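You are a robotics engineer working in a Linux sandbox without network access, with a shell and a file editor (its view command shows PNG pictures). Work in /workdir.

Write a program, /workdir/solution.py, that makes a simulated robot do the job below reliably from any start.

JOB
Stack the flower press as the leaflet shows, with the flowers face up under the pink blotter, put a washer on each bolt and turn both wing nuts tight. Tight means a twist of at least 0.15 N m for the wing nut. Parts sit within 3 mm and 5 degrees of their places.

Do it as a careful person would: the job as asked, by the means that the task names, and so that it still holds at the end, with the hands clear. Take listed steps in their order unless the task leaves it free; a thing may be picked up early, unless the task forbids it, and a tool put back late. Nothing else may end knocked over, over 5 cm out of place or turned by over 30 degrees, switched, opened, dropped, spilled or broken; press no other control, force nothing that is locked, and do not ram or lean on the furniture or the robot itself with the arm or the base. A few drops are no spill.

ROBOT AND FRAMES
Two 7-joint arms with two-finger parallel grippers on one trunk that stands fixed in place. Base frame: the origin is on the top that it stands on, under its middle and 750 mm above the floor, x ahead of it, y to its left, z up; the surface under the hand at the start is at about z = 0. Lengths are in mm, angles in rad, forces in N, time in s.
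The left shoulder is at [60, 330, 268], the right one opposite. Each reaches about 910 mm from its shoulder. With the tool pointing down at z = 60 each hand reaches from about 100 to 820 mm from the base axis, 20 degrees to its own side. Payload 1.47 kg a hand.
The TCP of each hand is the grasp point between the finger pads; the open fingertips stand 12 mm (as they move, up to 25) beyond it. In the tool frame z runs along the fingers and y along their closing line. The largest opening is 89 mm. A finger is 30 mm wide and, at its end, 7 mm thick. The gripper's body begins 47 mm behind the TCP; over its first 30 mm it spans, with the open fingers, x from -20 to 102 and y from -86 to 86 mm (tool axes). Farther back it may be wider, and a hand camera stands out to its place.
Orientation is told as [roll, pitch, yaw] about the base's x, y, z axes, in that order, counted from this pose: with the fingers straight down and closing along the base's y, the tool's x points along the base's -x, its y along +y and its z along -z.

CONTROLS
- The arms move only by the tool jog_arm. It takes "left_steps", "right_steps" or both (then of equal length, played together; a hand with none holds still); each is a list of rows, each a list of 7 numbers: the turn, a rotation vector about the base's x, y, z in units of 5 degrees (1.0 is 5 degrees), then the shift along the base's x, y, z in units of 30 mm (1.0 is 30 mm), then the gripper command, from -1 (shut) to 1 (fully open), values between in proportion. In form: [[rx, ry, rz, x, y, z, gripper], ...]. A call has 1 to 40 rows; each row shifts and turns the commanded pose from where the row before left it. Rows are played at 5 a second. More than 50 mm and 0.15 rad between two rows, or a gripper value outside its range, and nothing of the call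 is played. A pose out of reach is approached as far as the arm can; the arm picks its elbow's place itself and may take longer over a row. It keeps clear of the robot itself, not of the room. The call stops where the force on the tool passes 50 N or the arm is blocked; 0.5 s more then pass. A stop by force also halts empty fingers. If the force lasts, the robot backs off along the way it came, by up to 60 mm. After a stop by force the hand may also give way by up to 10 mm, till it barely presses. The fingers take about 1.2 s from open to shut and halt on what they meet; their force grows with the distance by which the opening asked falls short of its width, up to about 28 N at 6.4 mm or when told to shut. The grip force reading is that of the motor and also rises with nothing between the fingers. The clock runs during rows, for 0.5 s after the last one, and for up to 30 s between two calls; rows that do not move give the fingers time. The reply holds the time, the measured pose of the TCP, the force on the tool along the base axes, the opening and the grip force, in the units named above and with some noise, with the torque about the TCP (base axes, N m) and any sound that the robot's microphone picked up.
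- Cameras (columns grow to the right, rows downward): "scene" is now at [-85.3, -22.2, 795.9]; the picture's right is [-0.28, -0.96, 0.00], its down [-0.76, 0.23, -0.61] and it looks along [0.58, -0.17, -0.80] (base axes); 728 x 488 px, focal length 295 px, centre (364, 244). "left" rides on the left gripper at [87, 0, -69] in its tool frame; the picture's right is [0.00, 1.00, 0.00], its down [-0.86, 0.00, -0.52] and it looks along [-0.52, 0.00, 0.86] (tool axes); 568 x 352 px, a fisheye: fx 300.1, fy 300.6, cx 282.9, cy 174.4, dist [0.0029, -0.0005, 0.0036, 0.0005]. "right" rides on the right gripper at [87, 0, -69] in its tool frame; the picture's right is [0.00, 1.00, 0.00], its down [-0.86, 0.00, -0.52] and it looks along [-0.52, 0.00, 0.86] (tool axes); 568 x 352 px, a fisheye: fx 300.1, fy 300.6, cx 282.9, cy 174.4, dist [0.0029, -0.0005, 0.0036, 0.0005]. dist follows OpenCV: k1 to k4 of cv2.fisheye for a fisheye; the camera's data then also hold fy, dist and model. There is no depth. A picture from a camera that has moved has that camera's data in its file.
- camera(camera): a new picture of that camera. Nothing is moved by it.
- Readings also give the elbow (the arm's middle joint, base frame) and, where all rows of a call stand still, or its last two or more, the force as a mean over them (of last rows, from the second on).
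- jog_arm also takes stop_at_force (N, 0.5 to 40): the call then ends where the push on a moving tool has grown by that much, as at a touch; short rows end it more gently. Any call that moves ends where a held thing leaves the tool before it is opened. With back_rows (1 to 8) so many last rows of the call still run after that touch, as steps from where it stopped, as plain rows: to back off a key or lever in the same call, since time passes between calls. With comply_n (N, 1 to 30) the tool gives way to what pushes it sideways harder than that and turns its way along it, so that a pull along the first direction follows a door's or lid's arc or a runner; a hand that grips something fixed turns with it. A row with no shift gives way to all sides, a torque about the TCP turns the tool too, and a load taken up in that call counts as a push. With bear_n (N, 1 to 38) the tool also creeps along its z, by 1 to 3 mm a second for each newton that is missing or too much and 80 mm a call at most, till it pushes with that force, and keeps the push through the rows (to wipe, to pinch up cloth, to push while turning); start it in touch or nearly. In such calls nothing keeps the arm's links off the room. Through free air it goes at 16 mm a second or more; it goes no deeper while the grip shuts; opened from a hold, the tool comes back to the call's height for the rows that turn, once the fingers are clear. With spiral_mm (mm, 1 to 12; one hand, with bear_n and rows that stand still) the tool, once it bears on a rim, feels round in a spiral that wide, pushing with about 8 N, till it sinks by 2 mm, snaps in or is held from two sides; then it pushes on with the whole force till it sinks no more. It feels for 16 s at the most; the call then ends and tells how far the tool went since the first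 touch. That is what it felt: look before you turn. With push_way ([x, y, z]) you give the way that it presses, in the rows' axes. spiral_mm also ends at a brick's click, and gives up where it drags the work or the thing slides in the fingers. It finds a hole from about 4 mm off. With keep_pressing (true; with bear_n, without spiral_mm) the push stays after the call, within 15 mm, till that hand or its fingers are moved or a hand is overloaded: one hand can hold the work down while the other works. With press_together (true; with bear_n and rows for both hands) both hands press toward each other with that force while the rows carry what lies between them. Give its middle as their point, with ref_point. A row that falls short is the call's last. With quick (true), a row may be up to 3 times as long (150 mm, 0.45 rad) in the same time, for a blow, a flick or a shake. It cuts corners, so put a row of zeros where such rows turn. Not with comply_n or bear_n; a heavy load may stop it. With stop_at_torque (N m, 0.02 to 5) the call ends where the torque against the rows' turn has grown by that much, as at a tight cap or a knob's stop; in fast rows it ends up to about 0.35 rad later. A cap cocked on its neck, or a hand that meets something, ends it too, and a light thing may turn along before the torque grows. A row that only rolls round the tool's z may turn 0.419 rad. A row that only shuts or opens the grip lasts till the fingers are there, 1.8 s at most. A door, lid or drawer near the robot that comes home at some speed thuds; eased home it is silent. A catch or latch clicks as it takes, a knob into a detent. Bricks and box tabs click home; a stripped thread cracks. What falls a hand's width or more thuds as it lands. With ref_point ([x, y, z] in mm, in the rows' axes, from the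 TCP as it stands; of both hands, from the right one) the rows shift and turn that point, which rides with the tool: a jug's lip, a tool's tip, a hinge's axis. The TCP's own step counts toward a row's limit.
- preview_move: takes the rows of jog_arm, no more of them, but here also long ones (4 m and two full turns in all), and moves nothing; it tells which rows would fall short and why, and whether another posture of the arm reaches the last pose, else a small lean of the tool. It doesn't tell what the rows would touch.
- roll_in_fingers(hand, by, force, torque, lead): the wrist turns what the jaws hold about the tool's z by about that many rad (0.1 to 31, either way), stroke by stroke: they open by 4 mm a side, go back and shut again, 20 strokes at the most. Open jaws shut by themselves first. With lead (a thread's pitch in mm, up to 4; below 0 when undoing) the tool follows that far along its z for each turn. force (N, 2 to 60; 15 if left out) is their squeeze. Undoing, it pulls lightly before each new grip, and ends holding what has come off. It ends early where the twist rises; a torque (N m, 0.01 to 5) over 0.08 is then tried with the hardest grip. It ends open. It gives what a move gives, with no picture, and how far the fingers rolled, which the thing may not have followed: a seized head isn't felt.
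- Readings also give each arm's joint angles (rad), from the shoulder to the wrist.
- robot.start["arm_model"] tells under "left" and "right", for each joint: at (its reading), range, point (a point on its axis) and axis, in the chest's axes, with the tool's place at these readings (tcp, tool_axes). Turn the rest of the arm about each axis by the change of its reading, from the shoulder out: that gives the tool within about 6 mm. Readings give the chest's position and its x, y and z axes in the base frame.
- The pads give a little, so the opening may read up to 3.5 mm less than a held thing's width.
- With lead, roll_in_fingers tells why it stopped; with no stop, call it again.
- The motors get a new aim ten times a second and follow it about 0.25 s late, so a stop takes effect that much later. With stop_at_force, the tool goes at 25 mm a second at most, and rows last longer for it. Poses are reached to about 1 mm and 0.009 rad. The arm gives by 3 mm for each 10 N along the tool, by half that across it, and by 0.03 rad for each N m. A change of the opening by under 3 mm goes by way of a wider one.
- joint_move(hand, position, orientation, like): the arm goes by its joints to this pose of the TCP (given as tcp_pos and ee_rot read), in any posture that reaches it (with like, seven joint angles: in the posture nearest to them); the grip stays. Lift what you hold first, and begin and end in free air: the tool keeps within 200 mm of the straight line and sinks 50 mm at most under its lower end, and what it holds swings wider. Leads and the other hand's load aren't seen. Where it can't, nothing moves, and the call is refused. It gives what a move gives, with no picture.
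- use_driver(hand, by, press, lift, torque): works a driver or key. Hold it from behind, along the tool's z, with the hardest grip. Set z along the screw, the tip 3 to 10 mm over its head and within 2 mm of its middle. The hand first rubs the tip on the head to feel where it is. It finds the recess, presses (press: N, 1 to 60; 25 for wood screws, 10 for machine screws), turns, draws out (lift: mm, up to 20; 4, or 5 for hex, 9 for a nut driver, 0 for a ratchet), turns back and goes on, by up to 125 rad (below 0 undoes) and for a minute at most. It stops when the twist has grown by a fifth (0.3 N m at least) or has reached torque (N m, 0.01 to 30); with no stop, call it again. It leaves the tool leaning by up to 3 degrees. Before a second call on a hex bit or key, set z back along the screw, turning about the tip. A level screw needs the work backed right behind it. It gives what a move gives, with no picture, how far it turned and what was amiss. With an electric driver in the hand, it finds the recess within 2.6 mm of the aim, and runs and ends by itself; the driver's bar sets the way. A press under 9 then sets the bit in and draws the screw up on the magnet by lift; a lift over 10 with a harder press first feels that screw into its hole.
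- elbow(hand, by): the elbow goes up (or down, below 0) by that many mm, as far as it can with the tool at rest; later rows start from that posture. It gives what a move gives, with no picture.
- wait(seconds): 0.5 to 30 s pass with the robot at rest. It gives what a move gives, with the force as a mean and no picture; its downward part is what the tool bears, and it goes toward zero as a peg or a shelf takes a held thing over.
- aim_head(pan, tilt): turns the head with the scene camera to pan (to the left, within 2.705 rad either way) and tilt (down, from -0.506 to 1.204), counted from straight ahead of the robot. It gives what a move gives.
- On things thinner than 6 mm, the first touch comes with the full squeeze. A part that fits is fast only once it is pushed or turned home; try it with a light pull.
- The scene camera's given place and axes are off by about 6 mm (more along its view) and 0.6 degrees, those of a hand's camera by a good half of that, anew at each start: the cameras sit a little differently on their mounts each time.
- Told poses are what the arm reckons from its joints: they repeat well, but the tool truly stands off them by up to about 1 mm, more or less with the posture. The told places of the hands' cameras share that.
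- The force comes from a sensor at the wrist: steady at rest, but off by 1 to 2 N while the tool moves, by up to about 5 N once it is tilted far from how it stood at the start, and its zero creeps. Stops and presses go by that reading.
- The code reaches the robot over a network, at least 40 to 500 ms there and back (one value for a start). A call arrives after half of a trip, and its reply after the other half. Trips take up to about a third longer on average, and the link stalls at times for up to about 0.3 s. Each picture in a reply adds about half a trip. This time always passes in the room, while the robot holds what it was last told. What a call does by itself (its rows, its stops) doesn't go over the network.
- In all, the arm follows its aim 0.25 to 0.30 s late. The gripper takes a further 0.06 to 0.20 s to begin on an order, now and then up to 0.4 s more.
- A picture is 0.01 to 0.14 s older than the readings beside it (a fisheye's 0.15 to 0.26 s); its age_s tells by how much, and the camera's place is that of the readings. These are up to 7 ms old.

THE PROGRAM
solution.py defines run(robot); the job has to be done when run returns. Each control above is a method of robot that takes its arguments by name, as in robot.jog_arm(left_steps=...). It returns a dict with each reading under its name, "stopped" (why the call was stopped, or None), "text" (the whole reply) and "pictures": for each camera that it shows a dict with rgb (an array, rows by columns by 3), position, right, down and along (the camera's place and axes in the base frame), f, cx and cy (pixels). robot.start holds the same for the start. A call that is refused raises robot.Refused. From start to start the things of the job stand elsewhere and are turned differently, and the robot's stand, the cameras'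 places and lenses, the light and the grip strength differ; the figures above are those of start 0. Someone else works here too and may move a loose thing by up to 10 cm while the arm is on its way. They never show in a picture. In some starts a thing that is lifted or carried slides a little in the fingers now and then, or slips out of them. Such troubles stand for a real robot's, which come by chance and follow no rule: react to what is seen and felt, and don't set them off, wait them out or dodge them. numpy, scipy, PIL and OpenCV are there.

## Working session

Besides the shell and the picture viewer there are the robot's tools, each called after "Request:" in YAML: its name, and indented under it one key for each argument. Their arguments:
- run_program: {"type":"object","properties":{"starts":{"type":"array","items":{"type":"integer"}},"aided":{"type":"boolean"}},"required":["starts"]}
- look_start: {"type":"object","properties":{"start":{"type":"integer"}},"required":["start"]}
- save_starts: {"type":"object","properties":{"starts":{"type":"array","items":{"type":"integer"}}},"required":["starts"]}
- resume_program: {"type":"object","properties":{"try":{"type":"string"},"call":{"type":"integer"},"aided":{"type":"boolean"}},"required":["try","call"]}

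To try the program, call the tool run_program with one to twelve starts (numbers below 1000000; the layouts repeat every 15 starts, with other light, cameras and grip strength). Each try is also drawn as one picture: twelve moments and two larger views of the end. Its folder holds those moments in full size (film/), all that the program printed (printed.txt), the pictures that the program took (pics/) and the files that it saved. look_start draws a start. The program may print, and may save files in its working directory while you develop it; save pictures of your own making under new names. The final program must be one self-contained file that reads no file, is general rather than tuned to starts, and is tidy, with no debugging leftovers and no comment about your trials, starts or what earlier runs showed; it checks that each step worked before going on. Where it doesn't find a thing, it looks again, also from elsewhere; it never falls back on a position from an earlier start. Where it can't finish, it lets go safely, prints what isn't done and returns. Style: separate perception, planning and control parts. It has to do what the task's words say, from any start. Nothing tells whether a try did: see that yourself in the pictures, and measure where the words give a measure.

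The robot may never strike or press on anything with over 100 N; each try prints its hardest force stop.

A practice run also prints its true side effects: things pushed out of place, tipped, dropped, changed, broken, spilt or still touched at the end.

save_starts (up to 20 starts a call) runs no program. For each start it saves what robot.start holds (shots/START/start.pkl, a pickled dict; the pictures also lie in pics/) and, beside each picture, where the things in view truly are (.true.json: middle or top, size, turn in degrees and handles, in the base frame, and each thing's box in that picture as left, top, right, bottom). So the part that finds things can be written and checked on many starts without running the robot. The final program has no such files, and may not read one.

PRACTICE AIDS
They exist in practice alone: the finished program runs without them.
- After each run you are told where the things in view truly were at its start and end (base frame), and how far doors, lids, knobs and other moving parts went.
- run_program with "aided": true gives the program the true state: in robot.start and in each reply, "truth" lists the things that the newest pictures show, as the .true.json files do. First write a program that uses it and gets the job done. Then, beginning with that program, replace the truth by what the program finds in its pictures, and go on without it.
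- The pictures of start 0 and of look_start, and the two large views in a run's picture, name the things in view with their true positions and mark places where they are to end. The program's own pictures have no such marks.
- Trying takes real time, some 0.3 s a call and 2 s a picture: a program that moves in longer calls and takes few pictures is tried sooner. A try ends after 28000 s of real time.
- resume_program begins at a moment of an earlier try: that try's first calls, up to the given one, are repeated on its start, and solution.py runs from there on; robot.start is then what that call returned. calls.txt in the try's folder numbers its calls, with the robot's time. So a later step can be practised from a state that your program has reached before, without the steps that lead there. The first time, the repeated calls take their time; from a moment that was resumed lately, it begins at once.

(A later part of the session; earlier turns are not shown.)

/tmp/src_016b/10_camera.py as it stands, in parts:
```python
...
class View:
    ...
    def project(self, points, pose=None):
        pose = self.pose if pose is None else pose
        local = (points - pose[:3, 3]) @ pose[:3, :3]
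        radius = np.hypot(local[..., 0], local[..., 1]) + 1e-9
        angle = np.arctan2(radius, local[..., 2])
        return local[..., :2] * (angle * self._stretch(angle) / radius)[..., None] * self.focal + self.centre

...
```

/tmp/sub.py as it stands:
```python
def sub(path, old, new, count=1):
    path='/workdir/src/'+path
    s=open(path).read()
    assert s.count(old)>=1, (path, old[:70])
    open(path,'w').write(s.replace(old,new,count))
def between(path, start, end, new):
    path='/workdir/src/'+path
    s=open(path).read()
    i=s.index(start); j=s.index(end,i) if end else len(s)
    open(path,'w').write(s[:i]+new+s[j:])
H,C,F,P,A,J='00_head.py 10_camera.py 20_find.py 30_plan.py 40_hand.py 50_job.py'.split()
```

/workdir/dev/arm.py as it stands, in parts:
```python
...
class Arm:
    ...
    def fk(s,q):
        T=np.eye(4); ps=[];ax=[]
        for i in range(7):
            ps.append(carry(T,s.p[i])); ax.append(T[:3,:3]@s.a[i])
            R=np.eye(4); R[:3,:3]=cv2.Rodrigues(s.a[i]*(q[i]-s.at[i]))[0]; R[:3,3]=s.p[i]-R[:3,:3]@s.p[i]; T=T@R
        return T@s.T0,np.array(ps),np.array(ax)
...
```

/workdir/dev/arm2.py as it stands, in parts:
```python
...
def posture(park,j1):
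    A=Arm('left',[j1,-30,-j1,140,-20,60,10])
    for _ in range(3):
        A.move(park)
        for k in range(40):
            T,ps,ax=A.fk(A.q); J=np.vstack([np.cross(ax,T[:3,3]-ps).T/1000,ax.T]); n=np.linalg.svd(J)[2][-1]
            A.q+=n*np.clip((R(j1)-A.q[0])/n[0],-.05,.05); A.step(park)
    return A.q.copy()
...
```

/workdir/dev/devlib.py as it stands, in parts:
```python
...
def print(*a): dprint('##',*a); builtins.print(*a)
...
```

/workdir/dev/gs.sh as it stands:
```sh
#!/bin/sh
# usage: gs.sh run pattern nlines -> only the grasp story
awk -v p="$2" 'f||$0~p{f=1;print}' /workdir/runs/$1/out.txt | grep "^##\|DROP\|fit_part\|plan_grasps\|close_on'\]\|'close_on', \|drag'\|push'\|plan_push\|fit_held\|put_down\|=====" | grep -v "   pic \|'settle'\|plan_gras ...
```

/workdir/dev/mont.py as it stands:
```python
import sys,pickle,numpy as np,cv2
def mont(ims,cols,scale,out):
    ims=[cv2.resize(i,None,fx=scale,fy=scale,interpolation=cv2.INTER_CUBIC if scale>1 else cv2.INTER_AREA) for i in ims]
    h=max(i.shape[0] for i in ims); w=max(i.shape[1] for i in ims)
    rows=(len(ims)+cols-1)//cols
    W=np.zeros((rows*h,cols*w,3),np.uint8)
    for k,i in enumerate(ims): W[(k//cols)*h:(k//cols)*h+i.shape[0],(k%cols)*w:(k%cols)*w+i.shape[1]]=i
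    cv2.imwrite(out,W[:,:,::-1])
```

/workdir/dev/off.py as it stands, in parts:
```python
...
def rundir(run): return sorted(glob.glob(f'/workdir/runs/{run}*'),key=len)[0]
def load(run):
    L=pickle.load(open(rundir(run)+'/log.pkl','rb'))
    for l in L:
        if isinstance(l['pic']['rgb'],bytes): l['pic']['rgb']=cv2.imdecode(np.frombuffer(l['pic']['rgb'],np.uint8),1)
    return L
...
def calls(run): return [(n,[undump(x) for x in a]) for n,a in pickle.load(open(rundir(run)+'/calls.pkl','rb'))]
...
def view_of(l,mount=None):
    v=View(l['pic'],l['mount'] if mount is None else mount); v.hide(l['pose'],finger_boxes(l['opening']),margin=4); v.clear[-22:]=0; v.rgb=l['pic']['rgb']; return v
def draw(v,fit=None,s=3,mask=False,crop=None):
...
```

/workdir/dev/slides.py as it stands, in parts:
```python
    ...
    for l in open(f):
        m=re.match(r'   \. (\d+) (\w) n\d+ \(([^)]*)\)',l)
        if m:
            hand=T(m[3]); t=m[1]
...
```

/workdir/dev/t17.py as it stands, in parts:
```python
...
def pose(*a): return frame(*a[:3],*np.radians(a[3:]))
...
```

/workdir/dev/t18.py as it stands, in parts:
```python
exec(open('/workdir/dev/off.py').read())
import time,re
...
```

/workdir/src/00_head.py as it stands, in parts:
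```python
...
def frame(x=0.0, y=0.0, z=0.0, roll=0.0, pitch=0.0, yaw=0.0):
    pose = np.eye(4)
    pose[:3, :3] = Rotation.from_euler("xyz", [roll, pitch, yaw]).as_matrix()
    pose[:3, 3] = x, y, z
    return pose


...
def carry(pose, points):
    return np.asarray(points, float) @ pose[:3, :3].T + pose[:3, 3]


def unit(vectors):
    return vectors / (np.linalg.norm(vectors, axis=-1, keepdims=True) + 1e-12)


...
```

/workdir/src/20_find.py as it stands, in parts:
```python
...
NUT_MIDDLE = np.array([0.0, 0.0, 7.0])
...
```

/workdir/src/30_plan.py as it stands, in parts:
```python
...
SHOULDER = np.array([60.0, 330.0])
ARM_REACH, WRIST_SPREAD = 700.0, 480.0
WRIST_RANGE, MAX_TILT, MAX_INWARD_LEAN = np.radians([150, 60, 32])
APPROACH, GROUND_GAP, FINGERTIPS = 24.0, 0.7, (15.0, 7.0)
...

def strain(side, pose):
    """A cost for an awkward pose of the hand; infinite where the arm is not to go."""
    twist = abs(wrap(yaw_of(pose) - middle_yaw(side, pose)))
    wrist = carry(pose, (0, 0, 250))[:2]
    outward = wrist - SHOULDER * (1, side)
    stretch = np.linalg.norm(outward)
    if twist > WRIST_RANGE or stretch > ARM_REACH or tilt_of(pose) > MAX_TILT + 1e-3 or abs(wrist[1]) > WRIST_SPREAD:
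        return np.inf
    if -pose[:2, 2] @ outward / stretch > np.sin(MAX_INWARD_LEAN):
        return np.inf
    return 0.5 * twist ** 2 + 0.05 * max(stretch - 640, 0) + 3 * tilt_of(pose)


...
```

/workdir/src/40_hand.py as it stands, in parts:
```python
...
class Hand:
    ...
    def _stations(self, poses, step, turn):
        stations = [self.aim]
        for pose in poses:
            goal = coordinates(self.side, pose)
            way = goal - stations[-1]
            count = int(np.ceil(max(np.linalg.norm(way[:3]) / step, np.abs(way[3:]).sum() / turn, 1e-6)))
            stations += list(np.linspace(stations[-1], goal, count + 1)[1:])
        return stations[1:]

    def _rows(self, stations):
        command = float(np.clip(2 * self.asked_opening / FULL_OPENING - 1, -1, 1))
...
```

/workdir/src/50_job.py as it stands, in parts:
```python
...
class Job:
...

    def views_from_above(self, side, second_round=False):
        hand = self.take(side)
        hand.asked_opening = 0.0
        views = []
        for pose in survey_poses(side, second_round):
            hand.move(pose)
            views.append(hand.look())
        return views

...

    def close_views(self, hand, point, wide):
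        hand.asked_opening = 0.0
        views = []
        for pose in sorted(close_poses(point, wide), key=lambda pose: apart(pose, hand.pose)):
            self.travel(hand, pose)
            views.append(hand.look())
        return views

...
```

```bash
cd /workdir; cat dev/arm2.py | head -12; cat > /tmp/a1.py <<'EOF'
exec(open('/workdir/dev/arm2.py').read().split("park=frame")[0])
q=posture(frame(281,369,132,yaw=np.pi),13); A=Arm('left'); print(np.round(np.degrees(q)),np.round(A.fk(q)[1][2:4]))
q=posture(frame(292,370,185,yaw=np.pi),14); print(np.round(np.degrees(q)),np.round(A.fk(q)[1][2:4]))
q=posture(frame(400,340,300,yaw=np.pi),27); print('rest',np.round(np.degrees(q)),np.round(A.fk(q)[1][2:4]))
for x,y in ((265,345),(297,242),(306,44),(245,385),(280,202),(345,255),(317,-200)):
  for z in (30,112,160):
    s=''
    for j1 in (0,27,45,60,75):
        q=posture(frame(x,y,z,yaw=np.pi),j1); p=A.fk(q)[1]; s+=' | J1 %d J2 %d el %s'%(j1,np.degrees(q[1]),np.round(p[3]).astype(int).tolist())
    print(x,y,z,s)
EOF
python /tmp/a1.py; grep -h "wing nut middle" -o -E "wing nut middle \[[^]]*\]" runs/018*/nothing 2>/dev/null; python - <<'EOF'
import json,glob
for s in range(15):
    t=json.load(open(glob.glob(f'shots/{s}/pics/*scene*.true.json')[0]))
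    t=t if isinstance(t,list) else t.get('things',t)
    print(s,[ [round(v) for v in x['middle'][:2]] for x in t if 'nut' in x['name'] or 'base' in x['name']])
EOF
```

```text
exec(open('/workdir/dev/arm.py').read().split("if __name__")[0])
def posture(park,j1):
    A=Arm('left',[j1,-30,-j1,140,-20,60,10])
    for _ in range(3):
        A.move(park)
        for k in range(40):
            T,ps,ax=A.fk(A.q); J=np.vstack([np.cross(ax,T[:3,3]-ps).T/1000,ax.T]); n=np.linalg.svd(J)[2][-1]
            A.q+=n*np.clip((R(j1)-A.q[0])/n[0],-.05,.05); A.step(park)
    return A.q.copy()
park=frame(360,340,300,yaw=np.pi)
for j1 in (30,45,60):
    q=posture(park,j1); A=Arm('left'); print('nominal',np.round(np.degrees(q)).tolist(),np.round(A.fk(q)[1][3]))
[ 13. -51. -26. 170. -23.  60.   8.] [[-161.  381.  453.]
 [-127.  397.  490.]]
[ 14. -52. -22. 162. -18.  69.   7.] [[-163.  386.  449.]
 [-130.  397.  487.]]
rest [ 27. -30. -23. 131. -11.  78.   9.] [[-70. 396. 522.]
 [-23. 395. 546.]]
265 345 30  | J1 0 J2 -27 el [-29, 337, 552] | J1 27 J2 -33 el [-41, 426, 531] | J1 45 J2 -54 el [-68, 529, 448] | J1 60 J2 -103 el [-75, 586, 199] | J1 75 J2 -101 el [-76, 588, 210]
265 345 112  | J1 0 J2 -51 el [-135, 335, 492] | J1 27 J2 -59 el [-131, 464, 453] | J1 45 J2 -75 el [-105, 556, 370] | J1 60 J2 -99 el [-46, 607, 245] | J1 75 J2 -124 el [39, 588, 121]
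265 345 160  | J1 0 J2 -56 el [-156, 334, 473] | J1 27 J2 -63 el [-143, 463, 440] | J1 45 J2 -75 el [-108, 549, 379] | J1 60 J2 -90 el [-51, 604, 299] | J1 75 J2 -107 el [25, 620, 210]
297 242 30  | J1 0 J2 -15 el [25, 307, 563] | J1 27 J2 -14 el [41, 348, 565] | J1 45 J2 -16 el [51, 377, 562] | J1 60 J2 -19 el [61, 409, 555] | J1 75 J2 -28 el [75, 463, 534]
297 242 112  | J1 0 J2 -37 el [-79, 309, 530] | J1 27 J2 -35 el [-49, 394, 537] | J1 45 J2 -38 el [-26, 451, 526] | J1 60 J2 -45 el [1, 506, 501] | J1 75 J2 -58 el [42, 570, 443]
297 242 160  | J1 0 J2 -43 el [-107, 312, 514] | J1 27 J2 -41 el [-76, 406, 521] | J1 45 J2 -44 el [-47, 468, 509] | J1 60 J2 -51 el [-13, 522, 483] | J1 75 J2 -62 el [35, 577, 432]
306 44 30  | J1 0 J2 9 el [145, 292, 551] | J1 27 J2 6 el [126, 275, 553] | J1 45 J2 6 el [117, 267, 553] | J1 60 J2 6 el [110, 261, 553] | J1 75 J2 7 el [103, 255, 553]
306 44 112  | J1 0 J2 -10 el [41, 290, 562] | J1 27 J2 -7 el [60, 307, 565] | J1 45 J2 -6 el [69, 315, 565] | J1 60 J2 -6 el [76, 321, 565] | J1 75 J2 -7 el [84, 328, 565]
306 44 160  | J1 0 J2 -18 el [0, 291, 557] | J1 27 J2 -13 el [33, 322, 564] | J1 45 J2 -12 el [49, 336, 565] | J1 60 J2 -12 el [61, 347, 565] | J1 75 J2 -13 el [76, 359, 564]
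245 385 30  | J1 0 J2 -33 el [-64, 357, 537] | J1 27 J2 -55 el [-123, 479, 449] | J1 45 J2 -101 el [-145, 537, 207] | J1 60 J2 -102 el [-144, 537, 205] | J1 75 J2 -99 el [-147, 539, 221]
245 385 112  | J1 0 J2 -58 el [-165, 349, 462] | J1 27 J2 -75 el [-167, 491, 372] | J1 45 J2 -100 el [-114, 569, 237] | J1 60 J2 -125 el [-27, 573, 120] | J1 75 J2 -141 el [49, 539, 57]
245 385 160  | J1 0 J2 -62 el [-178, 345, 446] | J1 27 J2 -75 el [-169, 484, 380] | J1 45 J2 -91 el [-120, 566, 294] | J1 60 J2 -107 el [-50, 601, 210] | J1 75 J2 -122 el [28, 598, 142]
280 202 30  | J1 0 J2 -16 el [15, 298, 560] | J1 27 J2 -14 el [38, 337, 565] | J1 45 J2 -14 el [52, 361, 564] | J1 60 J2 -16 el [65, 385, 561] | J1 75 J2 -21 el [82, 418, 552]
280 202 112  | J1 0 J2 -39 el [-94, 300, 521] | J1 27 J2 -34 el [-51, 383, 539] | J1 45 J2 -35 el [-21, 433, 535] | J1 60 J2 -39 el [9, 478, 521] | J1 75 J2 -48 el [48, 530, 489]
280 202 160  | J1 0 J2 -46 el [-120, 304, 503] | J1 27 J2 -41 el [-77, 397, 523] | J1 45 J2 -42 el [-43, 452, 519] | J1 60 J2 -46 el [-8, 499, 504] | J1 75 J2 -54 el [39, 547, 471]
345 255 30  | J1 0 J2 -6 el [75, 316, 565] | J1 27 J2 -6 el [80, 333, 565] | J1 45 J2 -7 el [83, 347, 564] | J1 60 J2 -9 el [87, 363, 563] | J1 75 J2 -13 el [94, 392, 557]
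345 255 112  | J1 0 J2 -24 el [-17, 316, 555] | J1 27 J2 -24 el [-1, 375, 556] | J1 45 J2 -27 el [12, 418, 548] | J1 60 J2 -33 el [27, 465, 531] | J1 75 J2 -46 el [54, 533, 486]
345 255 160  | J1 0 J2 -31 el [-49, 317, 545] | J1 27 J2 -31 el [-30, 389, 546] | J1 45 J2 -34 el [-13, 440, 535] | J1 60 J2 -41 el [9, 490, 514] | J1 75 J2 -53 el [45, 551, 467]
317 -200 30  | J1 0 J2 87 el [338, 225, 281] | J1 27 J2 48 el [261, 185, 433] | J1 45 J2 39 el [205, 157, 462] | J1 60 J2 37 el [166, 138, 469] | J1 75 J2 38 el [128, 119, 467]
317 -200 112  | J1 0 J2 75 el [329, 225, 342] | J1 27 J2 39 el [233, 199, 472] | J1 45 J2 31 el [183, 178, 492] | J1 60 J2 29 el [151, 163, 497] | J1 75 J2 30 el [121, 148, 495]
317 -200 160  | J1 0 J2 66 el [314, 225, 383] | J1 27 J2 35 el [219, 206, 487] | J1 45 J2 28 el [173, 188, 504] | J1 60 J2 26 el [145, 175, 507] | J1 75 J2 26 el [118, 161, 506]Traceback (most recent call last):
  File "<stdin>", line 5, in <module>
KeyError: 'middle'
```

```bash
cd /workdir; cat > /tmp/e1.py <<'EOF'
exec(open('/tmp/sub.py').read())
sub(P,'''def strain(side, pose):''','''def unfolding(side, pose):
    """How far a hand has to shift away from its shoulder, lest the upper arm lean back against the wall."""
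    wrist = carry(pose, (0, 0, WRIST_HEIGHT))
    outward = wrist[:2] - SHOULDER * (1, side)
    behind, height = FARTHEST_ELBOW
    least = np.sqrt(max(FOREARM ** 2 - (height - wrist[2]) ** 2, 0)) - behind + WRIST_OFFSET
    return unit(outward) * max(least - np.linalg.norm(outward), 0)


def strain(side, pose):''')
sub(P,"wrist = carry(pose, (0, 0, 250))[:2]","wrist = carry(pose, (0, 0, WRIST_HEIGHT))[:2]")
sub(P,"if -pose[:2, 2] @ outward / stretch > np.sin(MAX_INWARD_LEAN):","if -pose[:2, 2] @ outward / stretch > np.sin(MAX_INWARD_LEAN) or unfolding(side, pose @ frame(z=APPROACH)).any():")
sub(P,"ARM_REACH, WRIST_SPREAD = 700.0, 480.0\n","FOREARM, WRIST_OFFSET, WRIST_HEIGHT, FARTHEST_ELBOW = 351.0, 76.0, 247.0, (135.0, 533.0)\nARM_REACH, WRIST_SPREAD = 700.0, 480.0\n")
sub(A,'''        return stations[1:]

''','''        return [station + np.pad(unfolding(self.side, frame(*station)), (0, 4)) for station in stations[1:]]

''')
EOF
python /tmp/e1.py; grep -A30 -m1 "DROP washer" runs/018_start51/out.txt | grep "DROP\|washer" | cut -c1-150; dev/gs.sh 018_start51 "DROP washer" 12; echo; grep -A30 -m1 "DROP washer" runs/018_start48/out.txt | grep "DROP\|washer" | cut -c1-150; dev/gs.sh 018_start48 "DROP washer" 40 | grep -v plan_grasps; grep -A60 -m1 "DROP washer" runs/018_start49/out.txt | grep "DROP\|washer\|read_scene" | cut -c1-150
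```

```text
  DROP washer (413.1 55.1 94.5 | -0.3 -0.2 140.1)
## Trouble with the left washer: TEST the washer was let fall.
      washer (522.7 -92.2 14.2 | -0.9 1.4 -0.0) s0.93
      washer (417.2 49.1 7.3 | -2.3 1.0 -0.0) s0.68 cpu 8.4
  DROP washer (413.1 55.1 94.5 | -0.3 -0.2 140.1)
##  TEST the washer was let fall.
 > fit_part #113 washer (417.7 49.3 8.5 | 0.0 -0.0 -0.0) s0.93
 > plan_grasps #114 [[24.87, grasp (0.0 12.5 25.3 | 0.0 0.0 90.0) w18 o31 g1 sq0
##  the washer has moved.
 > fit_part #120 washer (417.9 49.3 8.8 | -0.0 0.0 -0.0) s0.93
 > plan_grasps #121 [[24.58, grasp (0.0 12.5 25.0 | 0.0 0.0 90.0) w18 o31 g1 sq0
##  the washer has moved.
 > fit_part #127 washer (417.9 49.2 8.8 | -0.0 -0.0 -0.0) s0.94
 > plan_grasps #128 [[24.59, grasp (-0.0 12.5 25.0 | 0.0 0.0 90.0) w18 o31 g1 sq0
##  the washer has moved.
 > fit_part #134 washer (413.4 46.8 -0.6 | -7.4 8.6 -0.6) s0.57

  DROP washer (414.4 57.5 94.5 | 0.0 -0.3 140.6)
## Trouble with the left washer: TEST the washer was let fall.
      washer (520.2 -88.7 13.6 | 2.3 -0.5 -0.0) s0.82
      washer (420.0 48.8 7.4 | 7.7 1.3 0.1) s0.62 cpu 8.6
  DROP washer (414.4 57.5 94.5 | 0.0 -0.3 140.6)
##  TEST the washer was let fall.
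 > fit_part #85 washer (420.9 47.6 8.2 | 0.0 0.0 0.0) s0.85
##  the washer has moved.
 > fit_part #92 washer (421.0 47.7 8.2 | 0.0 0.0 0.0) s0.88
##  the washer has moved.
 > fit_part #100 washer (421.0 47.9 8.3 | 0.0 -0.0 0.0) s0.86
##  the washer has moved.
 > fit_part #108 washer (420.8 47.8 8.0 | 0.0 0.0 0.0) s0.85
##  the washer has moved.
 > fit_part #116 washer (520.8 -89.4 14.8 | -0.0 0.0 -0.0) s1.00
   . 1193 r n8 (520.1 -89.6 35.1 | 0.0 -0.1 180.0) w30.8/31.0 F[-0.8, 0.2, -0.3] [advance, close_on] {4.0}  
   . 1195 r n2 (519.9 -89.8 34.8 | 0.0 -0.1 180.0) w18.0/13.5 F[-0.9, 0.2, -0.2] [set_opening, close_on]   
   . 1197 r n4 (519.4 -89.9 44.7 | 0.0 -0.1 180.0) w18.0/13.5 F[-0.8, 0.3, -0.4] [lift, close_on]   
 > fit_held #119 washer (520.3 -89.5 50.1 | -0.0 0.0 -0.0) s1.00
 > fit_held #120 washer (411.2 -27.4 75.2 | -0.0 0.0 43.9) s0.96
 > fit_held #121 washer (376.7 8.4 75.2 | 0.0 0.0 44.1) s1.00
 > fit_held #123 washer (430.2 24.8 65.0 | -0.0 0.0 44.1) s0.96
===== the right washer t 1223.9 real 1842
##  no washer is to be seen.
 > fit_part #131 None
##  the washer is not where it was seen.
 > fit_part #136 washer (420.7 47.8 8.1 | 0.0 0.0 0.0) s0.93
##  the washer has moved.
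 > fit_part #143 None
##  the washer is not where it was seen.
 > fit_part #148 None
##  the washer is not where it was seen.
 > fit_part #153 None
##  the washer is not where it was seen.
 > fit_part #158 washer (420.9 47.7 8.4 | 0.0 -0.0 0.1) s0.87
##  the washer has moved.
 > fit_part #165 None
  DROP washer (342.5 -63.0 95.4 | -0.1 0.1 -136.4)
## Trouble with the left washer: TEST the washer was let fall.
 > read_scene #65 mat (449.6 -91.4 0.0 | -0.0 0.0 -0.0) leaf (296.8 4.0 0.0 | 0.0 -27.0 -3.0)
      washer (519.9 -141.8 14.8 | -0.8 2.0 -0.0) s0.91
 > read_scene #66 mat (449.5 -91.2 0.0 | -0.0 0.0 0.0) leaf (296.9 10.0 0.0 | 0.0 -27.0 -2.0)
      washer (520.0 -141.7 14.7 | -2.0 1.2 -0.0) s0.91
 > fit_part #67 washer (519.8 -140.8 15.6 | -0.0 0.0 -0.0) s1.00 cpu 0.1
   pic 91 right ['fetch', 'put_washer']
 > fit_held #70 washer (519.9 -141.1 50.9 | -0.0 0.0 -0.0) s0.95 cpu 0.0
 > fit_held #71 washer (360.5 -81.1 75.8 | -0.0 -0.0 43.2) s0.96 cpu 0.0
```

```bash
cd /workdir; cat > /tmp/v1.py <<'EOF'
exec(open('/workdir/dev/off.py').read())
ims=[]
def crop(l,pt,r=45):
    v=view_of(l); u=v.project(np.array(pt,float)); return draw(v,None,s=2,mask=True,crop=(u[0],u[1],r))
def after(L,t,who,n): return [l for l in L if l['t']>t and who in l['who'][0]][:n]
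import re
for run,pt in (('018_start51',(417,49,12)),('018_start48',(421,47.7,12)),('018_start49',(344,-66,12))):
    L=load(run); txt=open(rundir(run)+'/out.txt').read(); i=txt.index('DROP washer'); t=float(re.search(r'\n   \. (\d+)',txt[i:])[1])
    row=after(L,t,'views_from',4)+after(L,t,'close_views',4)[2:]+after(L,t,'close_on',1)
    row=[crop(l,pt) for l in row]; ims.append(np.hstack(row+[np.zeros_like(row[0])]*(7-len(row))))
cv2.imwrite('/tmp/o.png',np.vstack(ims)[...,::-1])
EOF
python /tmp/v1.py
```

```text
(no output)
```

View /tmp/o.png

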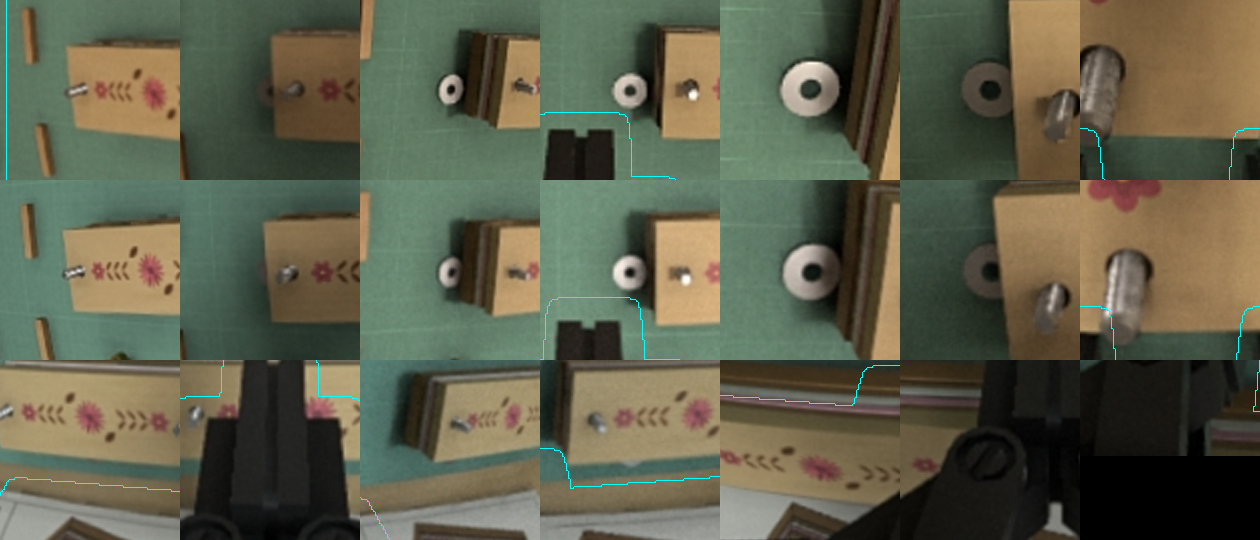

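```bash
cd /workdir; dev/gs.sh 018_start47 "starting the right nut t" 200 | awk '/DROP/{f=1}f' | head -26; echo; dev/gs.sh 018_start55 "starting the right nut t" 75 | cut -c1-125
```

```text
  DROP nut (435.0 -113.8 110.3 | 0.1 -0.2 -104.5)
##  TEST the nut was let fall.
 > fit_part #189 nut (469.0 -64.5 7.5 | 0.0 0.0 80.3) s0.83
 > plan_grasps #195 [[30.65, grasp (22.5 0.0 32.3 | -0.0 0.0 0.0) w3 o16 g0 sq0
 > plan_grasps #198 [[15.93, grasp (-0.0 0.0 33.7 | 0.0 0.0 90.0) w32 o45 g0 sq1
 > plan_pushes #198 []
 > plan_grasps #202 [[30.19, grasp (22.5 0.0 32.3 | 0.0 0.0 180.0) w3 o16 g0 sq0
 > plan_grasps #205 [[15.69, grasp (-0.0 0.0 33.7 | 0.0 0.0 90.0) w32 o45 g0 sq1
 > plan_pushes #205 []
##  the fingers had no room at the nut.
 > fit_part #210 nut (469.2 -64.6 8.2 | -0.0 0.0 -100.1) s0.77
 > plan_grasps #216 [[30.40, grasp (-22.5 0.0 32.3 | 0.0 0.0 180.0) w3 o16 g0 sq0
 > plan_grasps #219 [[12.90, grasp (0.0 0.0 33.7 | 0.0 0.0 -90.0) w32 o45 g0 sq1
 > plan_pushes #219 []
 > plan_grasps #223 [[29.93, grasp (-22.5 0.0 32.3 | -0.0 0.0 -0.0) w3 o16 g0 sq0
 > plan_grasps #226 [[12.65, grasp (0.0 0.0 33.7 | 0.0 0.0 -90.0) w32 o45 g0 sq1
 > plan_pushes #226 []
##  the fingers had no room at the nut.
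 > fit_part #231 nut (468.9 -64.6 7.8 | 0.0 0.0 80.0) s0.83
 > plan_grasps #237 [[30.81, grasp (22.5 0.0 32.3 | -0.0 0.0 0.0) w3 o16 g0 sq0
 > plan_grasps #240 [[14.45, grasp (-0.0 0.0 33.7 | 0.0 0.0 90.0) w32 o45 g0 sq1
 > plan_pushes #240 []
 > plan_grasps #244 [[30.35, grasp (22.5 0.0 32.3 | 0.0 0.0 180.0) w3 o16 g0 sq0
 > plan_grasps #247 [[14.21, grasp (-0.0 0.0 33.7 | 0.0 0.0 90.0) w32 o45 g0 sq1
 > plan_pushes #247 []
##  the fingers had no room at the nut.

===== starting the right nut t 848.3 real 1135
 > fit_part #124 nut (305.8 43.1 0.4 | -0.0 -0.0 -106.6) s0.92
 > plan_grasps #125 [[0.16, grasp (0.0 -0.0 27.7 | 0.0 0.0 -90.0) w32 o45 g0 sq1
   . 869 l n8 (306.5 43.8 28.2 | 0.2 -0.2 162.8) w44.8/45.0 F[0.4, -0.6, 0.8] [advance, close_on] {4.0}  
   . 871 l n2 (306.5 43.8 28.2 | 0.2 -0.2 162.8) w31.9/26.0 F[0.2, -0.5, 0.9] [set_opening, close_on]   
   . 873 l n4 (306.5 43.6 38.1 | 0.2 -0.2 162.8) w31.9/26.0 F[0.1, -0.7, 0.8] [lift, close_on]   
 > fit_held #127 nut (305.4 43.1 35.7 | 0.0 0.0 -108.8) s0.91
##  the nut slipped out of the fingers.
 > fit_part #132 nut (465.0 -13.8 14.8 | 91.9 -13.6 152.3) s0.81
 > plan_grasps #137 [[47.04, grasp (5.2 21.3 5.3 | -2.0 76.8 74.4) w31 o45 g1 sq0
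 > plan_grasps #139 [[66.89, grasp (4.5 18.1 -0.1 | 166.4 -88.1 90.0) w31 o45 g1 sq0
 > plan_grasps #141 [[49.26, grasp (5.3 22.1 20.6 | 0.7 -46.9 -104.1) w31 o45 g1 sq0
 > plan_grasps #144 [[39.70, grasp (4.6 19.4 21.5 | 0.5 -31.9 -103.9) w31 o41 g1 sq0
 > plan_pushes #147 [[56.63, [(443.1 -19.5 33.4 | 0.0 0.0 89.0), (512.1 -20.7 33.4 | 0.0 0.0 89.0)]
 > plan_grasps #150 [[45.37, grasp (5.2 21.3 5.3 | -2.0 76.8 74.4) w31 o45 g1 sq0
 > plan_grasps #152 [[66.14, grasp (4.5 18.1 -0.1 | -166.4 88.1 -90.0) w31 o45 g1 sq0
 > plan_grasps #154 [[66.31, grasp (4.5 19.0 24.9 | -166.4 88.1 -90.0) w31 o45 g1 sq0
 > plan_grasps #157 [[45.58, grasp (5.5 22.4 5.5 | -2.0 76.8 74.4) w31 o45 g0 sq0
 > plan_pushes #160 [[59.57, [(443.1 -19.5 33.4 | 0.0 0.0 -91.0), (512.1 -20.7 33.4 | 0.0 0.0 -91.0)]
   . 937 r n17 (443.4 -19.1 56.8 | 0.1 0.0 -91.1) w0.0/0.0 F[0.5, 0.3, 0.3] [push, pick_up]   
   . 942 r n7 (443.0 -20.2 36.4 | 0.0 0.0 -90.6) w0.0/0.0 F[0.9, 0.2, 0.4] [advance, push] {3.0}  
   . 944 r n7 (443.2 -19.9 31.8 | 0.1 0.0 -90.6) w0.0/0.0 F[0.8, 0.2, 0.5] [advance, push] {2.0}  
   . 944 r n1 (443.2 -20.2 33.6 | 0.0 0.0 -90.6) w0.0/0.0 F[1.0, 0.2, 0.2] [lift, push]   
   . 950 r n23 (512.2 -22.4 33.3 | 0.0 0.0 -90.6) w0.0/0.0 F[1.0, -0.1, 0.1] [advance, push] {6.0}  
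   . 951 r n1 (509.9 -21.7 33.8 | 0.1 0.0 -90.6) w0.0/0.0 F[1.0, 0.4, 0.6] [advance, push] {6.0}  
##  the fingers had no room at the nut.
 > fit_part #165 nut (488.8 -2.1 17.1 | 119.3 0.5 -155.4) s0.89
 > plan_grasps #175 [[69.87, grasp (-0.0 13.9 -9.1 | 180.0 -60.7 90.0) w32 o45 g1 sq0
 > plan_grasps #178 [[63.63, grasp (0.0 20.0 1.8 | 180.0 -60.7 90.0) w32 o45 g1 sq0
 > plan_grasps #180 [[68.60, grasp (-0.0 15.1 -6.9 | 180.0 -60.7 90.0) w32 o45 g1 sq0
 > plan_grasps #182 [[63.65, grasp (-0.0 20.0 1.8 | 180.0 -60.7 90.0) w32 o45 g1 sq0
 > plan_grasps #185 [[63.69, grasp (0.0 20.0 1.8 | 180.0 -60.7 90.0) w32 o45 g1 sq0
 > plan_grasps #188 [[67.34, grasp (0.0 20.0 1.8 | 180.0 -60.7 90.0) w32 o41 g1 sq0
 > plan_pushes #188 [[78.99, [(498.8 31.8 33.4 | 0.0 0.0 179.4), (498.4 -7.2 33.4 | 0.0 0.0 179.4)]
 > plan_grasps #196 [[70.70, grasp (-0.0 13.9 -9.1 | -180.0 60.7 -90.0) w32 o45 g1 sq0
 > plan_grasps #199 [[64.47, grasp (0.0 20.0 1.8 | -180.0 60.7 -90.0) w32 o45 g1 sq0
 > plan_grasps #201 [[69.67, grasp (-0.0 15.1 -6.9 | -180.0 60.7 -90.0) w32 o45 g1 sq0
 > plan_grasps #203 [[64.56, grasp (-0.0 20.0 1.8 | -180.0 60.7 -90.0) w32 o45 g1 sq0
 > plan_grasps #206 [[64.50, grasp (0.0 20.0 1.8 | -180.0 60.7 -90.0) w32 o45 g1 sq0
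 > plan_grasps #209 [[68.02, grasp (0.0 20.0 1.8 | -180.0 60.7 -90.0) w32 o41 g1 sq0
 > plan_pushes #209 [[79.90, [(498.8 31.8 33.4 | 0.0 0.0 179.4), (498.4 -7.2 33.4 | 0.0 0.0 179.4)]
   . 1004 r n6 (499.2 32.8 57.3 | 0.1 0.1 179.6) w0.0/0.0 F[1.0, 0.4, 0.3] [push, pick_up]   
   . 1007 r n7 (498.7 31.6 36.7 | 0.1 0.1 179.1) w0.0/0.0 F[1.0, 0.4, 0.1] [advance, push] {3.0}  
   . 1009 r n7 (498.9 31.4 32.0 | 0.1 0.1 179.1) w0.0/0.0 F[1.3, 0.2, 0.1] [advance, push] {2.0}  
   . 1010 r n1 (498.7 31.5 34.2 | 0.1 0.1 179.1) w0.0/0.0 F[0.4, 0.2, 0.2] [lift, push]   
   . 1013 r n13 (498.9 5.9 35.4 | -0.1 0.1 178.9) w0.0/0.0 F[0.2, 0.2, 3.6] [advance, push] {6.0} STOP
   . 1014 r n1 (499.5 8.6 34.8 | -0.1 0.2 179.0) w0.0/0.0 F[1.3, 0.4, 2.8] [advance, push] {6.0}  
##  the fingers had no room at the nut.
 > fit_part #214 nut (486.6 -13.7 16.8 | 118.5 -0.1 -166.9) s0.87
 > plan_grasps #215 [[69.24, grasp (0.0 15.3 -6.7 | 180.0 -61.5 90.0) w32 o45 g1 sq0
   . 1065 r n7 (486.8 -12.0 37.6 | 0.0 -0.3 -76.8) w44.8/45.0 F[0.7, 0.6, 0.1] [advance, close_on] {4.0}  
   . 1068 r n12 (486.7 -11.9 31.2 | 0.0 -0.3 -76.8) w44.8/45.0 F[0.7, 0.4, 0.5] [advance, close_on] {2.5} STOP
   . 1069 r n1 (486.5 -11.9 32.0 | 0.0 -0.3 -76.8) w44.8/45.0 F[0.7, 0.7, 0.0] [lift, close_on]   
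   . 1071 r n2 (486.5 -11.7 32.3 | 0.0 -0.3 -76.3) w31.9/26.0 F[1.0, 0.7, 0.2] [set_opening, close_on]   
   . 1073 r n4 (486.6 -11.7 42.6 | 0.0 -0.3 -76.3) w31.9/26.0 F[0.9, 0.2, 0.0] [lift, close_on]   
 > fit_held #217 nut (486.1 -15.0 51.0 | 117.9 -0.4 -167.7) s0.79
 > plan_put_downs #218 [[32.49, (523.1 -15.3 33.6 | 0.1 4.2 -177.0)
   . 1080 r n21 (522.9 -14.9 43.4 | 0.0 4.3 -176.5) w31.9/26.0 F[0.7, 0.5, -0.3] [put_down, fetch]   
   . 1082 r n10 (523.4 -14.8 33.2 | 0.0 4.3 -176.5) w31.9/26.0 F[0.7, 0.3, 0.9] [advance, put_down] {3.0} STOP
   . 1085 r n3 (521.1 -14.6 57.5 | 0.0 4.3 -176.5) w42.0/41.9 F[1.2, 0.5, 0.5] [put_down, fetch]   
 > fit_part #219 nut (523.5 -14.6 16.4 | 113.8 -0.3 91.7) s0.78
 > plan_grasps #220 [[44.60, grasp (0.0 24.7 3.1 | -0.0 83.8 90.0) w32 o45 g1 sq0
   . 1106 r n7 (537.9 -14.1 41.8 | -0.4 -30.4 -178.1) w44.8/45.0 F[1.1, 0.1, 0.0] [advance, close_on] {4.0}  
   . 1109 r n12 (534.2 -14.4 35.5 | -0.3 -30.4 -178.2) w45.2/45.0 F[1.0, 0.5, 1.2] [advance, close_on] {2.5} STOP
   . 1110 r n1 (534.0 -14.5 36.4 | -0.4 -30.4 -178.1) w45.2/45.0 F[0.8, 0.3, 0.0] [lift, close_on]   
   . 1111 r n2 (534.1 -14.5 36.5 | -0.3 -30.4 -178.1) w31.9/26.0 F[0.8, 0.2, 0.2] [set_opening, close_on]   
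   . 1113 r n4 (534.4 -14.3 46.2 | -0.3 -30.4 -178.1) w31.9/26.0 F[1.2, 0.1, -0.1] [lift, close_on]   
 > fit_held #222 nut (523.3 -14.4 51.6 | 115.1 2.0 93.2) s0.81
 > plan_put_downs #223 [[30.45, (519.7 -14.9 36.6 | -0.0 2.8 -175.3)
   . 1118 r n12 (519.2 -14.4 46.3 | -0.4 2.6 -175.2) w31.9/26.0 F[1.1, 0.6, -0.1] [put_down, fetch]   
   . 1121 r n10 (520.0 -14.5 35.3 | -0.4 2.6 -175.2) w31.9/26.0 F[1.1, 0.3, 0.8] [advance, put_down] {3.0} STOP
   . 1124 r n3 (517.8 -15.2 59.6 | -0.4 2.6 -175.2) w42.4/41.9 F[1.2, 0.5, 0.2] [put_down, fetch]   
 > fit_part #224 nut (526.5 -14.2 18.3 | 120.6 -0.7 95.3) s0.79
 > plan_grasps #225 [[62.89, grasp (-0.0 19.0 1.8 | -180.0 59.4 -90.0) w32 o45 g1 sq0
   . 1143 r n7 (537.2 -13.6 36.3 | -0.6 -0.3 -174.3) w44.8/45.0 F[0.9, 0.5, 0.3] [advance, close_on] {4.0}  
```

```bash
cd /workdir; dev/gs.sh 018_start55 "starting the right nut t" 200 | tail -n +75 | grep "##\|fit_\|plan_put\|set_opening\|plan_push" | cut -c1-120 | head -50; cat > /tmp/v1.py <<'EOF'
exec(open('/workdir/dev/off.py').read())
L=load('018_start55'); C=calls('018_start55'); ims=[]
for i in (132,165,214,219,224):
    n,a=C[i]
    for k in a[0][:1]:
        v=view_of(L[k]); u=v.project(carry(a[1].pose,NUT_MIDDLE)); ims.append(draw(v,None,s=3,crop=(u[0],u[1],42)))
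cv2.imwrite('/tmp/o.png',np.hstack(ims)[...,::-1])
EOF
python /tmp/v1.py
```

```text
   . 1149 r n2 (537.5 -13.7 32.7 | -0.6 -0.2 -174.6) w31.9/26.0 F[0.9, 0.1, 0.6] [set_opening, close_on]   
 > fit_held #227 nut (524.4 -14.4 51.0 | 116.9 0.0 95.1) s0.88
 > plan_put_downs #228 [[31.15, (531.3 -14.6 34.9 | 0.1 9.5 -176.3)
##  the nut slipped out of the fingers.
 > fit_part #233 nut (527.5 -14.9 17.4 | 119.4 0.2 94.0) s0.80
   . 1212 r n2 (540.2 -13.4 32.4 | 0.4 0.0 -175.6) w31.9/26.0 F[1.3, -0.1, 0.8] [set_opening, close_on]   
 > fit_held #236 nut (525.2 -15.0 50.9 | 117.2 -0.4 94.9) s0.87
 > plan_put_downs #237 [[31.22, (532.4 -14.3 34.9 | -0.2 10.0 -179.5)
 > fit_part #238 nut (520.6 -16.5 14.1 | 88.9 -18.0 90.2) s0.84
 > plan_pushes #264 [[50.29, [(509.5 -33.8 33.4 | 0.0 0.0 134.5), (587.3 42.5 33.4 | 0.0 0.0 134.5)]
 > plan_pushes #288 [[49.32, [(504.1 -39.1 33.4 | 0.0 0.0 -135.5), (581.9 37.3 33.4 | 0.0 0.0 -135.5)]
##  the fingers had no room at the nut.
 > fit_part #293 nut (599.9 47.5 8.2 | 98.3 13.1 35.4) s0.84
 > plan_pushes #318 [[119.19, [(623.0 69.6 33.4 | 0.0 0.0 -135.6), (545.1 -6.6 33.4 | 0.0 0.0 -135.6)]
 > plan_pushes #341 [[120.67, [(618.3 65.1 33.4 | 0.0 0.0 -135.6), (545.1 -6.6 33.4 | 0.0 0.0 -135.6)]
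##  the fingers had no room at the nut.
 > fit_part #346 nut (597.5 32.0 5.3 | 89.3 -15.8 65.2) s0.83
##  a finger met something on its way to the nut.
 > fit_part #353 nut (597.7 31.5 5.7 | 87.5 -15.5 66.2) s0.83
##  a finger met something on its way to the nut.
 > fit_part #360 nut (597.8 31.6 6.7 | 90.1 -16.5 66.1) s0.82
   . 1516 l n2 (613.3 25.1 33.4 | 0.3 30.3 155.5) w25.3/24.7 F[-0.1, 0.6, 3.0] [set_opening, close_on]   
##  the fingers missed the nut.
## Letting go: the left hand was LEFT
 > fit_part #367 nut (605.6 28.0 9.3 | 116.5 1.2 56.2) s0.81
   . 1578 r n2 (615.8 22.2 29.8 | -1.2 -30.1 -33.5) w31.9/26.0 F[1.0, 0.6, 0.5] [set_opening, close_on]   
 > fit_held #370 nut (604.1 28.8 43.3 | 117.0 0.9 54.0) s0.94
 > plan_put_downs #371 [[38.33, (564.3 -20.3 35.8 | -0.5 -8.4 -22.8)
 > fit_part #372 nut (540.2 -8.6 13.7 | 87.6 16.8 67.6) s0.80
   . 1618 r n2 (552.2 -13.3 33.3 | -0.1 0.1 158.0) w31.2/24.6 F[0.3, -0.1, 3.3] [set_opening, close_on]   
 > fit_held #375 nut (540.4 -9.0 48.3 | 89.1 16.9 66.2) s0.92
 > plan_put_downs #376 [[20.04, (544.5 -22.3 34.8 | 2.5 57.7 -97.6)
 > fit_part #377 nut (545.5 -13.1 7.3 | -0.0 -0.0 151.1) s0.82
   . 1656 r n2 (546.2 -13.5 35.2 | 0.0 -0.3 -118.5) w31.9/26.0 F[1.3, 0.5, 0.7] [set_opening, close_on]   
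 > fit_held #380 nut (544.7 -14.1 42.4 | -0.0 0.0 152.3) s0.96
 > fit_held #381 nut (501.2 33.8 75.4 | 0.0 0.0 -103.7) s0.93
 > fit_held #382 nut (490.1 -15.4 75.8 | -0.0 0.0 -103.5) s0.95
 > fit_held #384 nut (447.8 21.5 64.5 | 0.0 0.0 -103.5) s0.95
## The press is stacked and tight.
```

View /tmp/o.png

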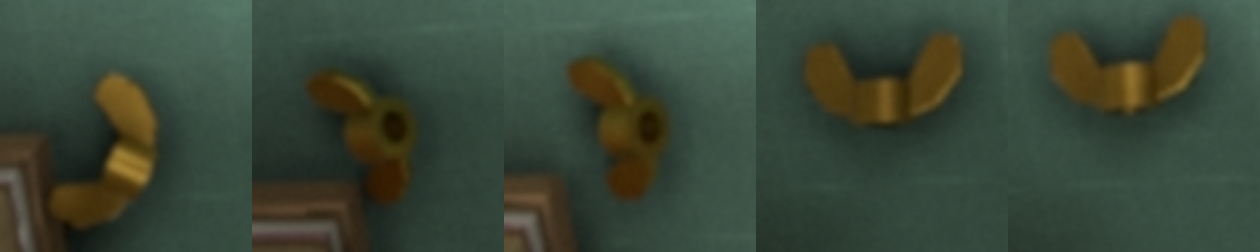

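```bash
cd /workdir; dev/gs.sh 018_start53 "DROP top" 60 | awk '/=====/{exit}1' | grep -v "advance, close_on\|lift, " | cut -c1-130; grep -m1 -A12 "DROP top" runs/018_start53/out.txt | grep PRESS; echo; dev/gs.sh 018_start45 "DROP flower" 40 | grep "fit_part\|plan_push\|##" | head -9 | cut -c1-130; grep -A14 "DROP flower" runs/018_start45/out.txt | grep PRESS;  grep -B12 "bolts are not where" runs/018_start46/out.txt | grep " > " | cut -c1-130; grep -B3 "top is not where" runs/018_start55/out.txt | cut -c1-130
```

```text
  DROP top (471.3 43.8 93.4 | 0.0 -0.3 -89.7)
##  TEST the top was let fall.
 > fit_part #52 top (476.2 64.2 22.7 | 34.9 0.2 91.1) s0.91
 > plan_grasps #53 [[16.63, grasp (-0.1 0.0 28.5 | 0.0 -0.3 -0.0) w52 o65 g1 sq1
   . 500 l n2 (493.8 66.0 49.8 | 34.9 -0.1 91.2) w44.7/45.0 F[1.5, -1.1, 2.1] [set_opening, close_on]   
##  the fingers missed the top.
 > fit_part #57 top (475.3 64.3 22.7 | 34.7 0.4 90.5) s0.93
 > plan_grasps #58 [[18.26, grasp (-0.2 -0.0 28.3 | 0.0 0.5 180.0) w52 o65 g1 sq1
   . 562 l n2 (492.6 64.9 50.3 | -34.9 -0.2 -89.8) w45.2/45.0 F[1.5, -0.8, 2.4] [set_opening, close_on]   
##  the fingers missed the top.
 > fit_part #62 top (474.8 64.5 23.4 | 35.7 0.3 90.4) s1.00
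 > plan_grasps #63 [[24.56, grasp (23.9 -0.0 28.3 | 0.0 -0.4 0.0) w52 o65 g1 sq1
   . 626 l n2 (491.9 88.6 50.6 | 35.5 0.1 90.2) w45.2/45.0 F[2.1, -1.0, 2.3] [set_opening, close_on]   
##  the fingers missed the top.
 > fit_part #67 top (474.0 64.6 23.7 | 36.3 0.5 90.5) s0.99
 > plan_grasps #68 [[26.40, grasp (23.8 -0.0 28.5 | 0.0 0.6 180.0) w52 o65 g1 sq1
   . 692 l n2 (491.8 89.2 50.0 | -36.4 0.1 -89.6) w45.5/45.0 F[1.6, -0.9, 1.7] [set_opening, close_on]   
##  the fingers missed the top.
 > fit_part #73 top (473.5 64.3 23.8 | 36.5 0.2 90.5) s0.98
 > plan_grasps #77 [[16.38, grasp (-0.1 0.0 28.2 | 0.0 -0.3 0.0) w52 o65 g1 sq1
 > plan_grasps #79 [[24.24, grasp (-24.1 0.0 28.0 | 0.0 -0.3 0.0) w52 o65 g1 sq1
 > plan_grasps #81 [[16.32, grasp (-0.1 -0.0 28.2 | 0.0 -0.3 0.0) w52 o65 g1 sq1
 > plan_grasps #83 [[33.40, grasp (24.0 0.0 28.3 | -0.0 0.0 0.0) w52 o61 g1 sq1
 > plan_grasps #85 [[16.33, grasp (-0.1 0.0 28.2 | 0.0 -0.3 0.0) w52 o65 g1 sq1
 > plan_grasps #88 [[24.82, grasp (0.0 0.0 23.2 | 0.0 0.0 0.0) w52 o58 g1 sq1
 > plan_grasps #90 [[8.60, grasp (0.0 0.0 23.2 | 0.0 0.0 0.0) w52 o65 g1 sq1
 > plan_pushes #90 [[64.41, [(469.5 155.3 62.6 | 0.0 0.0 -179.5), (469.6 130.3 62.6 | 0.0 0.0 -179.5)]
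 > plan_grasps #92 [[22.98, grasp (-12.1 0.0 28.1 | 0.0 0.3 180.0) w52 o65 g1 sq1
 > plan_grasps #94 [[43.61, grasp (-38.1 0.0 28.0 | 0.0 0.3 180.0) w52 o65 g1 sq0
 > plan_grasps #97 [[22.59, grasp (11.9 0.0 28.2 | 0.0 0.3 180.0) w52 o65 g1 sq1
 > plan_grasps #99 [[21.56, grasp (-12.1 0.0 28.1 | 0.0 0.3 180.0) w52 o65 g1 sq1
 > plan_grasps #101 [[17.77, grasp (-0.1 0.0 28.2 | 0.0 0.3 180.0) w52 o65 g1 sq1
 > plan_grasps #104 [[8.42, grasp (0.0 0.0 23.2 | 0.0 0.0 180.0) w52 o65 g1 sq1
 > plan_pushes #105 [[66.89, [(469.5 155.3 62.6 | 0.0 0.0 -179.5), (469.6 130.3 62.6 | 0.0 0.0 -179.5)]
   . 794 l n9 (468.5 155.6 86.1 | -0.2 0.1 -179.7) w0.0/0.0 F[0.0, 0.1, 0.3] [push, pick_up]   
   . 800 l n7 (468.9 155.2 65.3 | -0.2 0.1 -179.7) w0.0/0.0 F[-0.2, 0.3, 0.3] [advance, push] {3.0}  
   . 802 l n7 (469.6 155.8 60.9 | -0.2 0.1 -179.7) w0.0/0.0 F[0.0, 0.0, -0.1] [advance, push] {2.0}  
   . 805 l n9 (469.7 130.3 62.8 | -0.2 0.1 -179.7) w0.0/0.0 F[0.3, 0.4, 0.2] [advance, push] {6.0}  
   . 806 l n1 (469.8 132.5 62.7 | -0.1 0.1 -179.7) w0.0/0.0 F[0.2, 0.1, 0.3] [advance, push] {6.0}  
##  the fingers had no room at the top.
 > fit_part #109 top (478.8 57.6 18.9 | 25.1 0.3 90.5) s1.00
 > plan_grasps #116 [[44.01, grasp (51.9 -0.0 27.0 | 0.0 -0.4 0.0) w52 o65 g1 sq0
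 > plan_grasps #120 [[21.78, grasp (-24.1 -0.0 26.5 | 0.0 -0.4 0.0) w52 o65 g1 sq1
 > plan_pushes #123 [[89.60, [(486.0 148.7 33.4 | 0.0 0.0 -179.5), (486.6 77.8 33.4 | 0.0 0.0 -179.5)]
 > plan_grasps #131 [[42.35, grasp (-38.0 0.0 26.6 | 0.0 0.0 180.0) w52 o65 g1 sq0
 > plan_pushes #135 [[89.91, [(486.0 148.7 33.4 | 0.0 0.0 -179.5), (486.6 77.8 33.4 | 0.0 0.0 -179.5)]
   . 912 l n10 (485.1 149.4 57.8 | -0.1 -0.3 -179.6) w0.0/0.0 F[0.3, -0.1, -0.1] [push, pick_up]   
 > read_press #49 PRESS (431.0 67.7 8.0 | -0.0 -0.0 90.8) L4 w[] n[] s0.91 cpu 0.3

##  TEST the flower blotter was let fall.
 > fit_part #42 flower blotter (374.2 51.3 17.6 | -22.1 -0.2 87.1) s0.94
 > plan_pushes #60 [[14.27, [(421.3 48.8 50.6 | 0.0 0.0 177.0), (384.3 50.7 50.6 | 0.0 0.0 177.0)]
 > plan_pushes #76 [[14.14, [(413.3 49.2 50.6 | 0.0 0.0 -93.0), (376.4 51.2 50.6 | 0.0 0.0 -93.0)]
##  the fingers had no room at the flower blotter.
 > fit_part #79 flower blotter (372.8 51.8 15.4 | -16.9 -0.2 88.5) s0.98
 > plan_pushes #93 [[82.60, [(363.8 -38.0 33.4 | 0.0 0.0 178.5), (365.3 16.0 33.4 | 0.0 0.0 178.5)]
 > plan_pushes #105 [[82.21, [(363.8 -38.0 33.4 | 0.0 0.0 178.5), (365.3 16.0 33.4 | 0.0 0.0 178.5)]
##  the fingers had no room at the flower blotter.
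 > read_press #40 PRESS (421.1 25.9 8.0 | -0.0 -0.0 89.4) L1 w[] n[] s0.69 cpu 0.4
 > fit_held #121 washer (521.8 9.3 50.8 | 0.0 0.0 0.0) s1.00 cpu 0.0
 > fit_held #122 washer (366.6 11.8 75.6 | 0.0 -0.0 -42.8) s1.00 cpu 0.0
 > fit_held #123 washer (401.5 48.8 75.5 | 0.0 -0.0 -42.8) s0.96 cpu 0.0
 > fit_bolts #124 None cpu 0.1
   . 592 r n7 (466.3 -61.5 139.3 | 0.0 0.0 179.8) w0.0/0.0 F[0.6, 0.7, 0.1] Tz0.02 J1 39 ey -271 ['travel', 'close_views']   
   pic 105 right ['close_views', 'pick_up']
 > fit_part #65 None cpu 0.1
## Trouble with layer 5, the top: the top is not where it was seen.
```

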